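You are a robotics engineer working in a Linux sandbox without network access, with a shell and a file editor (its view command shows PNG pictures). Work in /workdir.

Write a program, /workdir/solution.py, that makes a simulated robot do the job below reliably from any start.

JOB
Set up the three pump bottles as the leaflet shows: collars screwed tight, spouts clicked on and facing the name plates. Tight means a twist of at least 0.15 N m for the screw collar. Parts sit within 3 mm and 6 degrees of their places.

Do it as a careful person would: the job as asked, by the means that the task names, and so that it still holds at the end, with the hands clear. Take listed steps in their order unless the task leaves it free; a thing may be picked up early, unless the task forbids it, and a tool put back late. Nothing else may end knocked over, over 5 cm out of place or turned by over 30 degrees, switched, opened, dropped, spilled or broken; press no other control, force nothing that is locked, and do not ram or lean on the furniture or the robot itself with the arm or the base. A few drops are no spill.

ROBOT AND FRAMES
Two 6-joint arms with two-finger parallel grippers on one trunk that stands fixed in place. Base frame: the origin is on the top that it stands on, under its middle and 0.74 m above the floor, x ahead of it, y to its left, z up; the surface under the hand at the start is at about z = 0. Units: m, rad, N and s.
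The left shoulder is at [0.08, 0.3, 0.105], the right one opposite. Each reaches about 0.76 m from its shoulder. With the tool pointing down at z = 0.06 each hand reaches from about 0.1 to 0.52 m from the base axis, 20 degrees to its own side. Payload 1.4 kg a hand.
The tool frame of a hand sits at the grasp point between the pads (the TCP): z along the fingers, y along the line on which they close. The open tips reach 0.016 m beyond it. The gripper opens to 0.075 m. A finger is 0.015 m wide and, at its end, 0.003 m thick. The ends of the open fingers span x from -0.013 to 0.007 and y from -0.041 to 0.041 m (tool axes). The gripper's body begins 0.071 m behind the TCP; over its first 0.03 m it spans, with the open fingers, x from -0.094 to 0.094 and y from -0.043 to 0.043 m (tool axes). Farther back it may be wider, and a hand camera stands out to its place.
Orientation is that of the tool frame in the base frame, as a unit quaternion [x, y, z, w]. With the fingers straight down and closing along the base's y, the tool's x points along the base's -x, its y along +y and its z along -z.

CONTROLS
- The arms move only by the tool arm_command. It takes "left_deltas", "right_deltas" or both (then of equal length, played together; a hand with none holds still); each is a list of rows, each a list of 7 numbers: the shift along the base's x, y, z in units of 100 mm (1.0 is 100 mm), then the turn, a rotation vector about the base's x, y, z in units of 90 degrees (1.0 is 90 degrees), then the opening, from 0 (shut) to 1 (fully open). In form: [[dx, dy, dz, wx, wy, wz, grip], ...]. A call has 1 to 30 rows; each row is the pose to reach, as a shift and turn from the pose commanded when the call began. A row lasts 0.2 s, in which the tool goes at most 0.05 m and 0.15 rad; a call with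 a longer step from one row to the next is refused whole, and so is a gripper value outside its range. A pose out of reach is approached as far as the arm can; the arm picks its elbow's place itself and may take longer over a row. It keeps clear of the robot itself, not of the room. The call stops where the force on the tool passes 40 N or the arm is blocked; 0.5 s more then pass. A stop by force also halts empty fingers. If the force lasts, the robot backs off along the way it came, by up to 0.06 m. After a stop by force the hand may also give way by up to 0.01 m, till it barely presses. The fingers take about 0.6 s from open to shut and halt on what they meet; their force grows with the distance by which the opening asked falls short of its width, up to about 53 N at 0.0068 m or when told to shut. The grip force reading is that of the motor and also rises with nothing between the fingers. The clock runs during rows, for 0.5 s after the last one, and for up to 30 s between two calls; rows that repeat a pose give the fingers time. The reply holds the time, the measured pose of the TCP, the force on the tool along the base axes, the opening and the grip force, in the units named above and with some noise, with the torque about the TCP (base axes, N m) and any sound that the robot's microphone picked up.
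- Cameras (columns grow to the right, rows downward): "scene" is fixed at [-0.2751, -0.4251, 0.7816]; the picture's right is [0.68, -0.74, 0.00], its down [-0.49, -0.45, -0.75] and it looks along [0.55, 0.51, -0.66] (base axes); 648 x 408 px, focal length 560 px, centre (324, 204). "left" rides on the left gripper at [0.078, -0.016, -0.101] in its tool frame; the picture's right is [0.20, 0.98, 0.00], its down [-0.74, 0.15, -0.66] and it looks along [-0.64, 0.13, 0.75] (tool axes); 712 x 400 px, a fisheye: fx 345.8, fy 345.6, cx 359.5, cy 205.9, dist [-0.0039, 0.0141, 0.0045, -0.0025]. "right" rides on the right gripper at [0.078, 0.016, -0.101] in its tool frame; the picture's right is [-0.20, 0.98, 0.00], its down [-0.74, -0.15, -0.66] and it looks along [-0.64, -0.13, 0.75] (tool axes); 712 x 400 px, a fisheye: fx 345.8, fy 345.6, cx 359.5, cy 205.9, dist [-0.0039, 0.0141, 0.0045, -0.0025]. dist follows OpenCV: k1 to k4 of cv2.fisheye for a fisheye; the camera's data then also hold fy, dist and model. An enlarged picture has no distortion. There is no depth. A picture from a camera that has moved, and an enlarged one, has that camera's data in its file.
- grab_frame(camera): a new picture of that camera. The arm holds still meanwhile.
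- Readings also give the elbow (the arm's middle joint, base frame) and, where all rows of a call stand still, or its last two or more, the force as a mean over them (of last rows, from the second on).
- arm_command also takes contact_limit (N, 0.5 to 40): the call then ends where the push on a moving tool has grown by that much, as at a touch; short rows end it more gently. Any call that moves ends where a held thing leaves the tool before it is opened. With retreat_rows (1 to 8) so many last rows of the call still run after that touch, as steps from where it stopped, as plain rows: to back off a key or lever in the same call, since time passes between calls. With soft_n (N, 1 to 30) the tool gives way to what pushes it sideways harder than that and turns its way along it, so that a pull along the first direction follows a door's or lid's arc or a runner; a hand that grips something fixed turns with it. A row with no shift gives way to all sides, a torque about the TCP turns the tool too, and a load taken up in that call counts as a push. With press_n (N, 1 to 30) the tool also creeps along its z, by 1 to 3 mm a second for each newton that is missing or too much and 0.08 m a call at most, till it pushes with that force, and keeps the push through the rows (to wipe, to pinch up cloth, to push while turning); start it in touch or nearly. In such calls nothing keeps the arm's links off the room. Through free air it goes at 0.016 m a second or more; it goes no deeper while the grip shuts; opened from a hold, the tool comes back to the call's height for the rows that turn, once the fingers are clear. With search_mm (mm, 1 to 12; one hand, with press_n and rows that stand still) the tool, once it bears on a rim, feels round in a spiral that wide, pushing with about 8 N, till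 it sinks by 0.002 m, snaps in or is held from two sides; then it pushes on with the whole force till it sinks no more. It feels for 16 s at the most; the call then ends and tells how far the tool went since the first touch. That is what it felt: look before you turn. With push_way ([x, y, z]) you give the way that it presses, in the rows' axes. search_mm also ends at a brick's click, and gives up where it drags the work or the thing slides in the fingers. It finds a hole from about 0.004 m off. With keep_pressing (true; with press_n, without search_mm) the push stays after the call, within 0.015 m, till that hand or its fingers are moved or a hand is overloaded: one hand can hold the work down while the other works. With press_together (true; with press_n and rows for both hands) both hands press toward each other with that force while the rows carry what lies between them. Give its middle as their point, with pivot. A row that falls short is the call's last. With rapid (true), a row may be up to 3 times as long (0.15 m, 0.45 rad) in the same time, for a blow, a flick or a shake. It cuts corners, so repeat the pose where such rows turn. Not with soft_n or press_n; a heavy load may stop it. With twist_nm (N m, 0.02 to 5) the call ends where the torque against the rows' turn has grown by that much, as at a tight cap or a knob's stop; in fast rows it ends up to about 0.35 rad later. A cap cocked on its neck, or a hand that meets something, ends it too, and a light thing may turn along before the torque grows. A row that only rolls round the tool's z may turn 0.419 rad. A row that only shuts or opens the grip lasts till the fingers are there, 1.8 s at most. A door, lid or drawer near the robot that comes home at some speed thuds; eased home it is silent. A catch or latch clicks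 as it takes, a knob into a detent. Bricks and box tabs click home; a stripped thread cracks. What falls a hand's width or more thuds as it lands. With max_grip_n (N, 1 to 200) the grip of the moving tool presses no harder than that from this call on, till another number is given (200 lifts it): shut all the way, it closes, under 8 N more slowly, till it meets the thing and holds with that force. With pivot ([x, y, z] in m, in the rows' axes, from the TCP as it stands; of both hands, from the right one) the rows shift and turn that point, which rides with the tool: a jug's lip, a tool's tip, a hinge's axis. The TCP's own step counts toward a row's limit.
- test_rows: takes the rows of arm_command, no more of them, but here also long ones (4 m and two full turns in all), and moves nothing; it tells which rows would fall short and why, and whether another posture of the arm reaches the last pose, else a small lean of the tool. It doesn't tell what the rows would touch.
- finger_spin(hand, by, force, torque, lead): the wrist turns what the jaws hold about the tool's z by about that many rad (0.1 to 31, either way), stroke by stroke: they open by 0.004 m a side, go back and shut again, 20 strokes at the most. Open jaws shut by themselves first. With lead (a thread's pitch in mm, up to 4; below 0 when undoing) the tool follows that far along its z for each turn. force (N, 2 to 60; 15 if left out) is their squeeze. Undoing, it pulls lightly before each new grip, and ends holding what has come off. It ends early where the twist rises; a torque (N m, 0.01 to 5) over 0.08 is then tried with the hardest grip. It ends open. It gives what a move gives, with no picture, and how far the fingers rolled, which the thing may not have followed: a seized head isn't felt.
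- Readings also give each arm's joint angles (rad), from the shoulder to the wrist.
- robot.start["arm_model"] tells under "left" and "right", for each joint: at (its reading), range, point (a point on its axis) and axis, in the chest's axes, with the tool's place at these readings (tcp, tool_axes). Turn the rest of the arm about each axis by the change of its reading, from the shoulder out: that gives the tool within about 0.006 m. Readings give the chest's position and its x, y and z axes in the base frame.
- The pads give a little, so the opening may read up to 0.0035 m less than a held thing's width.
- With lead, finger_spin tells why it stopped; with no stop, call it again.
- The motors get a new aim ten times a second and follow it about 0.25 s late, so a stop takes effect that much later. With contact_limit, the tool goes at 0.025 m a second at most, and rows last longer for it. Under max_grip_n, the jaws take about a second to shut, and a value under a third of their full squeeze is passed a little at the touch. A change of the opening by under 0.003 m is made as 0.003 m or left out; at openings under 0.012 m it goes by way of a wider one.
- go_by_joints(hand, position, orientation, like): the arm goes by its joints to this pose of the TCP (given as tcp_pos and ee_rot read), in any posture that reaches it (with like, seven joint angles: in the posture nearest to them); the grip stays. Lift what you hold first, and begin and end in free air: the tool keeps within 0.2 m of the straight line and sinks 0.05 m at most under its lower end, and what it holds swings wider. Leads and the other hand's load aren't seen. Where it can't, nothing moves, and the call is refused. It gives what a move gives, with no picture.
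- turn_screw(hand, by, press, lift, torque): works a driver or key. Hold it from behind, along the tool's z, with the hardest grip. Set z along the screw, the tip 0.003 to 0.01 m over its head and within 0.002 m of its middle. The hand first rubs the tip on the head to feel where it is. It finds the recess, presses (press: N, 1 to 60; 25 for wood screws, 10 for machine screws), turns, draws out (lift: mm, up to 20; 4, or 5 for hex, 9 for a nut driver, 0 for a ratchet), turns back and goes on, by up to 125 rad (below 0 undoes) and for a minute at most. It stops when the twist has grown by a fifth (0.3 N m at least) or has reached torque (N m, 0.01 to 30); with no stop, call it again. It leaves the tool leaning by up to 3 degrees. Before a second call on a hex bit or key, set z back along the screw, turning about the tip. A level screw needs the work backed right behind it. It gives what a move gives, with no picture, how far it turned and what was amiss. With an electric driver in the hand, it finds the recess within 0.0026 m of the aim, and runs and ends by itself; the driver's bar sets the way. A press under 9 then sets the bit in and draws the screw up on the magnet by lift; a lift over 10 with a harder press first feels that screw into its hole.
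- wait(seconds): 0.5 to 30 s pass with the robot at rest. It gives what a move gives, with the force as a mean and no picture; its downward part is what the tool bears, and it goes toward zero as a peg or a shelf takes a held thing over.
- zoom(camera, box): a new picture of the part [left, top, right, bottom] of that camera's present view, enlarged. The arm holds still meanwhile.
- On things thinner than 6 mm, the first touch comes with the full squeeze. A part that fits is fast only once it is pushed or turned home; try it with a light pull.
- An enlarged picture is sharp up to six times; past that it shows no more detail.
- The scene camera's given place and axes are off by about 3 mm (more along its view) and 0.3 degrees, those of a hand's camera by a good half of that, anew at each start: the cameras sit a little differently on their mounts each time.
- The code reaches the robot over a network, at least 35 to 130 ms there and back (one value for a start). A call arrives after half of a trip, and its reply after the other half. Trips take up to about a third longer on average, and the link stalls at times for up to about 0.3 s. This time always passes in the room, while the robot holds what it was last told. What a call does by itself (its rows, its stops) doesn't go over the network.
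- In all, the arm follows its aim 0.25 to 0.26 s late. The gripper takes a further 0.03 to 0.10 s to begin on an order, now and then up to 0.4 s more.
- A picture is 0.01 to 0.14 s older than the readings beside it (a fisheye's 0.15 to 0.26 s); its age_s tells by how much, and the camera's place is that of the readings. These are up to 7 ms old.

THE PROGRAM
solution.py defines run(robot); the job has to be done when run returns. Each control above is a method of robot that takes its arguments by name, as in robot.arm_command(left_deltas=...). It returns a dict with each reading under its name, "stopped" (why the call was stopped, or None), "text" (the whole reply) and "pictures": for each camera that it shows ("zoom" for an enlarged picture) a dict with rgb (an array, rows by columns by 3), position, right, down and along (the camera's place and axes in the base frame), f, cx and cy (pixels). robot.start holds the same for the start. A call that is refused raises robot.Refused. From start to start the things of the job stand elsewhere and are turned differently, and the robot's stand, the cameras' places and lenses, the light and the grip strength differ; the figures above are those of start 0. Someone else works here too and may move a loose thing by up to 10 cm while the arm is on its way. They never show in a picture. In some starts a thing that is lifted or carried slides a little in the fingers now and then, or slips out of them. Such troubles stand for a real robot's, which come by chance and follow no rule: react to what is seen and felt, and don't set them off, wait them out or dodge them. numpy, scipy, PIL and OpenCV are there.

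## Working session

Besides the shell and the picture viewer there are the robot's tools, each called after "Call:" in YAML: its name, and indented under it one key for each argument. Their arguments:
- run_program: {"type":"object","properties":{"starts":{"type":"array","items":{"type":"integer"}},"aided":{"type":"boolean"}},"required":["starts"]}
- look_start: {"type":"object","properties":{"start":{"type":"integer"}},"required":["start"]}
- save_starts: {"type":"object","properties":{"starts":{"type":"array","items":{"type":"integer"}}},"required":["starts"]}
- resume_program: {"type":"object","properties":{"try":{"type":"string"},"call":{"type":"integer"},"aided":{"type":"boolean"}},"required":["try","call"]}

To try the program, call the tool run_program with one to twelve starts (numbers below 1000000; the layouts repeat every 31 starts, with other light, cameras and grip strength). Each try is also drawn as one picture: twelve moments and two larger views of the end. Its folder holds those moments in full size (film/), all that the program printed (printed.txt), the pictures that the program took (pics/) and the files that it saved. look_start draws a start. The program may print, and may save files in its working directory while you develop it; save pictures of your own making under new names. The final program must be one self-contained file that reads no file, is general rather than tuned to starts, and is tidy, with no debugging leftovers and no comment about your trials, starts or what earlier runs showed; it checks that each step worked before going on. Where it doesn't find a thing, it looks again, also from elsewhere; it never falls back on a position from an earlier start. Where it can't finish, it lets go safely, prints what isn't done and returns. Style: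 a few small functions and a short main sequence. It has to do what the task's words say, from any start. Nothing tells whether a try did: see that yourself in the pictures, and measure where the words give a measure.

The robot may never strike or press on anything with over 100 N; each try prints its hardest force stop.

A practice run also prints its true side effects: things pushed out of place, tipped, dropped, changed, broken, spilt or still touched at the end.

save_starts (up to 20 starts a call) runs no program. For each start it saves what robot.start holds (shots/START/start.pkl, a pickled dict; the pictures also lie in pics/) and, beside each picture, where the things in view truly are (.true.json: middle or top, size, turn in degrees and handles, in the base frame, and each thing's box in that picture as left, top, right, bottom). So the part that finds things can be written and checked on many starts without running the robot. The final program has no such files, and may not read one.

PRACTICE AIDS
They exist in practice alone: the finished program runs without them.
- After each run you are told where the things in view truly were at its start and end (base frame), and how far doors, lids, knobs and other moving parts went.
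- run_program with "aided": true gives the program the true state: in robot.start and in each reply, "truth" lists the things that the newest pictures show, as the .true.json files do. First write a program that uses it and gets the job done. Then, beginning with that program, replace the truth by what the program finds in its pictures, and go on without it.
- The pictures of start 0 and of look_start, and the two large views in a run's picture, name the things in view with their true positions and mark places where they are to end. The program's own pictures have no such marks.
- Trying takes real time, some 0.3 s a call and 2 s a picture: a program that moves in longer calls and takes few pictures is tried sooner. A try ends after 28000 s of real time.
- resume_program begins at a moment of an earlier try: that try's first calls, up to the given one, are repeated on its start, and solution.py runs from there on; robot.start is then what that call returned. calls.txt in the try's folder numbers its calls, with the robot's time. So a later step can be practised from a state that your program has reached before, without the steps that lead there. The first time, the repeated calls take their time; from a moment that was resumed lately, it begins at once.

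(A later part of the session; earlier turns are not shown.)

Call:
run_program:
  starts: [214,215,216,217]

```text
start 214: the program ran to its end; ended at 1568 s after 851 calls; force stops 0; side effects: none; picture: runs/063_start214/film.png
truly, at the start (base frame, m): blue square bottle middle [0.229, -0.161, 0.052], turned -72.0 degrees; white pump middle [0.434, 0.149, 0.072], turned 95.0 degrees; blue name plate middle [0.379, 0.071, 0.024], turned -85.0 degrees; cream square bottle middle [0.442, -0.126, 0.052], turned -36.0 degrees; white pump middle [0.373, 0.143, 0.072], turned 95.0 degrees; cream name plate middle [0.317, 0.065, 0.024], turned -85.0 degrees; red square bottle middle [0.274, -0.372, 0.052], turned 16.0 degrees; white pump middle [0.311, 0.137, 0.072], turned 95.0 degrees; red name plate middle [0.441, 0.077, 0.024], turned -85.0 degrees; screw collar middle [0.087, 0.063, 0.008], turned 92.0 degrees; pump spout middle [0.223, 0.017, 0.011], turned 57.0 degrees; screw collar middle [0.173, 0.236, 0.008], turned 72.0 degrees; pump spout middle [0.199, -0.237, 0.011], turned 69.0 degrees; screw collar middle [0.146, 0.052, 0.008], turned 165.0 degrees; pump spout middle [0.436, -0.454, 0.011], turned -1.0 degrees; small hair roller middle [0.363, 0.278, 0.031], turned 90.0 degrees
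truly, at the end (base frame, m): blue square bottle middle [0.354, -0.065, 0.06], turned -92.0 degrees; white pump middle [0.354, -0.141, 0.086], turned 47.0 degrees; blue name plate middle [0.303, -0.064, 0.038], turned -90.0 degrees; cream square bottle middle [0.354, -0.14, 0.06], turned -2.0 degrees; white pump middle [0.354, -0.066, 0.086], turned 98.0 degrees; cream name plate middle [0.304, -0.14, 0.038], turned -90.0 degrees; red square bottle middle [0.354, -0.215, 0.06], turned -2.0 degrees; white pump middle [0.354, -0.216, 0.086], turned 56.0 degrees; red name plate middle [0.303, -0.214, 0.038], turned -90.0 degrees; screw collar middle [0.354, -0.14, 0.109], turned 95.0 degrees; pump spout middle [0.34, -0.216, 0.149], turned -89.0 degrees; screw collar middle [0.354, -0.065, 0.109], turned 75.0 degrees; pump spout middle [0.339, -0.065, 0.149], turned -90.0 degrees; screw collar middle [0.354, -0.215, 0.109], turned 111.0 degrees; pump spout middle [0.34, -0.141, 0.149], turned -89.0 degrees; toy duck middle [0.21, -0.62, 0.021], turned -60.0 degrees
Trouble: the name plate does not go in
Trouble: the name plate does not go in
Trouble: the name plate does not go in
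The three pump bottles are set up.

start 215: the program ran to its end; ended at 2896 s after 1193 calls; force stops 0; side effects: none; picture: runs/063_start215/film.png
truly, at the start (base frame, m): blue square bottle middle [0.102, -0.029, 0.052], turned -19.0 degrees; white pump middle [0.464, 0.241, 0.072], turned 99.0 degrees; blue name plate middle [0.414, 0.16, 0.024], turned -81.0 degrees; cream square bottle middle [0.163, -0.178, 0.052], turned 117.0 degrees; white pump middle [0.402, 0.231, 0.072], turned 99.0 degrees; cream name plate middle [0.352, 0.15, 0.024], turned -81.0 degrees; red square bottle middle [0.213, -0.334, 0.052], turned -139.0 degrees; white pump middle [0.341, 0.221, 0.072], turned 99.0 degrees; red name plate middle [0.475, 0.17, 0.024], turned -81.0 degrees; screw collar middle [0.15, 0.149, 0.008], turned 130.0 degrees; pump spout middle [0.209, 0.033, 0.011], turned 81.0 degrees; screw collar middle [0.459, 0.057, 0.008], turned 87.0 degrees; pump spout middle [0.261, 0.195, 0.011], turned -64.0 degrees; screw collar middle [0.18, -0.056, 0.008], turned -160.0 degrees; pump spout middle [0.419, -0.231, 0.011], turned 149.0 degrees; medium hair roller middle [0.363, 0.311, 0.031], turned 90.0 degrees
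truly, at the end (base frame, m): blue square bottle middle [0.354, 0.035, 0.06], turned -92.0 degrees; blue name plate middle [0.414, 0.16, 0.024], turned -81.0 degrees; cream square bottle middle [0.354, -0.04, 0.06], turned 88.0 degrees; white pump middle [0.354, -0.04, 0.086], turned 46.0 degrees; cream name plate middle [0.353, 0.151, 0.024], turned -81.0 degrees; red square bottle middle [0.354, -0.115, 0.06], turned -92.0 degrees; white pump middle [0.355, 0.035, 0.086], turned 38.0 degrees; red name plate middle [0.475, 0.169, 0.024], turned -81.0 degrees; screw collar middle [0.354, 0.035, 0.109], turned 96.0 degrees; pump spout middle [0.12, 0.073, 0.011], turned -38.0 degrees; screw collar middle [0.354, -0.04, 0.109], turned 32.0 degrees; pump spout middle [0.34, 0.035, 0.149], turned -91.0 degrees; screw collar middle [0.354, -0.115, 0.109], turned 170.0 degrees; pump spout middle [0.34, -0.115, 0.149], turned -90.0 degrees; toy duck middle [0.21, -0.52, 0.021], turned -60.0 degrees; orange bath cup middle [0.125, -0.525, 0.017], turned 90.0 degrees
Trouble: the spout is not where it was
Trouble: found no spout
Trouble: found no spout
Trouble: found no spout
Trouble: found no spout
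Trouble: found no spout
Trouble: found no spout
Trouble: found no spout
Trouble: found no spout
Trouble: found no spout
Giving up: found no spout
Not done: spout (cream), name plate (blue), name plate (cream), name plate (red), turning the spout (cream)

start 216: the program ran to its end; ended at 1446 s after 704 calls; force stops 0; side effects: none; picture: runs/063_start216/film.png
truly, at the start (base frame, m): blue square bottle middle [0.303, -0.199, 0.052], turned 155.0 degrees; white pump middle [0.39, 0.352, 0.072], turned 92.0 degrees; blue name plate middle [0.33, 0.278, 0.024], turned -88.0 degrees; cream square bottle middle [0.427, -0.131, 0.052], turned -127.0 degrees; white pump middle [0.328, 0.35, 0.072], turned 92.0 degrees; cream name plate middle [0.268, 0.276, 0.024], turned -88.0 degrees; red square bottle middle [0.181, -0.116, 0.052], turned -159.0 degrees; white pump middle [0.266, 0.348, 0.072], turned 92.0 degrees; red name plate middle [0.392, 0.28, 0.024], turned -88.0 degrees; screw collar middle [0.154, 0.245, 0.008], turned 162.0 degrees; pump spout middle [0.138, 0.025, 0.011], turned 62.0 degrees; screw collar middle [0.236, 0.118, 0.008], turned -8.0 degrees; pump spout middle [0.436, 0.006, 0.011], turned 107.0 degrees; screw collar middle [0.168, 0.175, 0.008], turned -4.0 degrees; pump spout middle [0.141, 0.123, 0.011], turned 104.0 degrees; drying rack middle [0.329, 0.307, 0.049], turned 92.0 degrees
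truly, at the end (base frame, m): blue square bottle middle [0.354, 0.135, 0.06], turned 88.0 degrees; white pump middle [0.354, -0.015, 0.086], turned 41.0 degrees; blue name plate middle [0.303, 0.135, 0.038], turned -90.0 degrees; cream square bottle middle [0.354, 0.06, 0.06], turned -92.0 degrees; white pump middle [0.354, 0.059, 0.086], turned 38.0 degrees; cream name plate middle [0.303, 0.06, 0.038], turned -90.0 degrees; red square bottle middle [0.354, -0.015, 0.06], turned 88.0 degrees; white pump middle [0.353, 0.135, 0.086], turned 61.0 degrees; red name plate middle [0.303, -0.014, 0.038], turned -89.0 degrees; screw collar middle [0.354, -0.015, 0.109], turned -19.0 degrees; pump spout middle [0.34, -0.015, 0.149], turned -92.0 degrees; screw collar middle [0.354, 0.06, 0.109], turned -63.0 degrees; pump spout middle [0.34, 0.06, 0.149], turned -90.0 degrees; screw collar middle [0.354, 0.135, 0.109], turned -4.0 degrees; pump spout middle [0.339, 0.135, 0.149], turned -89.0 degrees; large hair roller middle [0.235, 0.545, 0.031], turned 90.0 degrees
Trouble: the name plate leans
The three pump bottles are set up.

start 217: the program ran to its end; ended at 1567 s after 820 calls; force stops 0; side effects: none; picture: runs/063_start217/film.png
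truly, at the start (base frame, m): blue square bottle middle [0.226, 0.111, 0.052], turned 122.0 degrees; white pump middle [0.383, 0.303, 0.072], turned 75.0 degrees; blue name plate middle [0.305, 0.249, 0.024], turned -105.0 degrees; cream square bottle middle [0.247, -0.179, 0.052], turned -118.0 degrees; white pump middle [0.323, 0.319, 0.072], turned 75.0 degrees; cream name plate middle [0.245, 0.265, 0.024], turned -105.0 degrees; red square bottle middle [0.455, -0.064, 0.052], turned -16.0 degrees; white pump middle [0.263, 0.336, 0.072], turned 76.0 degrees; red name plate middle [0.365, 0.234, 0.024], turned -105.0 degrees; screw collar middle [0.171, 0.042, 0.008], turned 179.0 degrees; pump spout middle [0.474, 0.039, 0.011], turned 159.0 degrees; screw collar middle [0.557, 0.34, 0.008], turned -139.0 degrees; pump spout middle [0.349, -0.209, 0.011], turned 90.0 degrees; drying rack middle [0.312, 0.278, 0.049], turned 75.0 degrees; medium hair roller middle [0.363, 0.411, 0.031], turned 90.0 degrees; purple bath cup middle [0.385, -0.425, 0.017], turned 90.0 degrees
truly, at the end (base frame, m): blue square bottle middle [0.354, 0.135, 0.06], turned -1.0 degrees; white pump middle [0.354, -0.014, 0.086], turned 25.0 degrees; blue name plate middle [0.303, 0.134, 0.038], turned -91.0 degrees; cream square bottle middle [0.354, 0.06, 0.06], turned -92.0 degrees; white pump middle [0.354, 0.06, 0.086], turned 26.0 degrees; cream name plate middle [0.303, 0.061, 0.038], turned -90.0 degrees; red square bottle middle [0.354, -0.015, 0.06], turned -2.0 degrees; white pump middle [0.354, 0.134, 0.086], turned 37.0 degrees; red name plate middle [0.303, -0.014, 0.038], turned -89.0 degrees; screw collar middle [0.354, 0.135, 0.109], turned -119.0 degrees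; pump spout middle [0.34, 0.06, 0.149], turned -90.0 degrees; screw collar middle [0.354, 0.06, 0.109], turned 107.0 degrees; pump spout middle [0.34, 0.134, 0.149], turned -90.0 degrees; screw collar middle [0.354, -0.015, 0.109], turned 152.0 degrees; pump spout middle [0.34, -0.014, 0.149], turned -90.0 degrees; large hair roller middle [0.235, 0.545, 0.031], turned 90.0 degrees
Trouble: the pump has slipped
Trouble: the pump is not where it was
Trouble: the name plate does not go in
The three pump bottles are set up.
```

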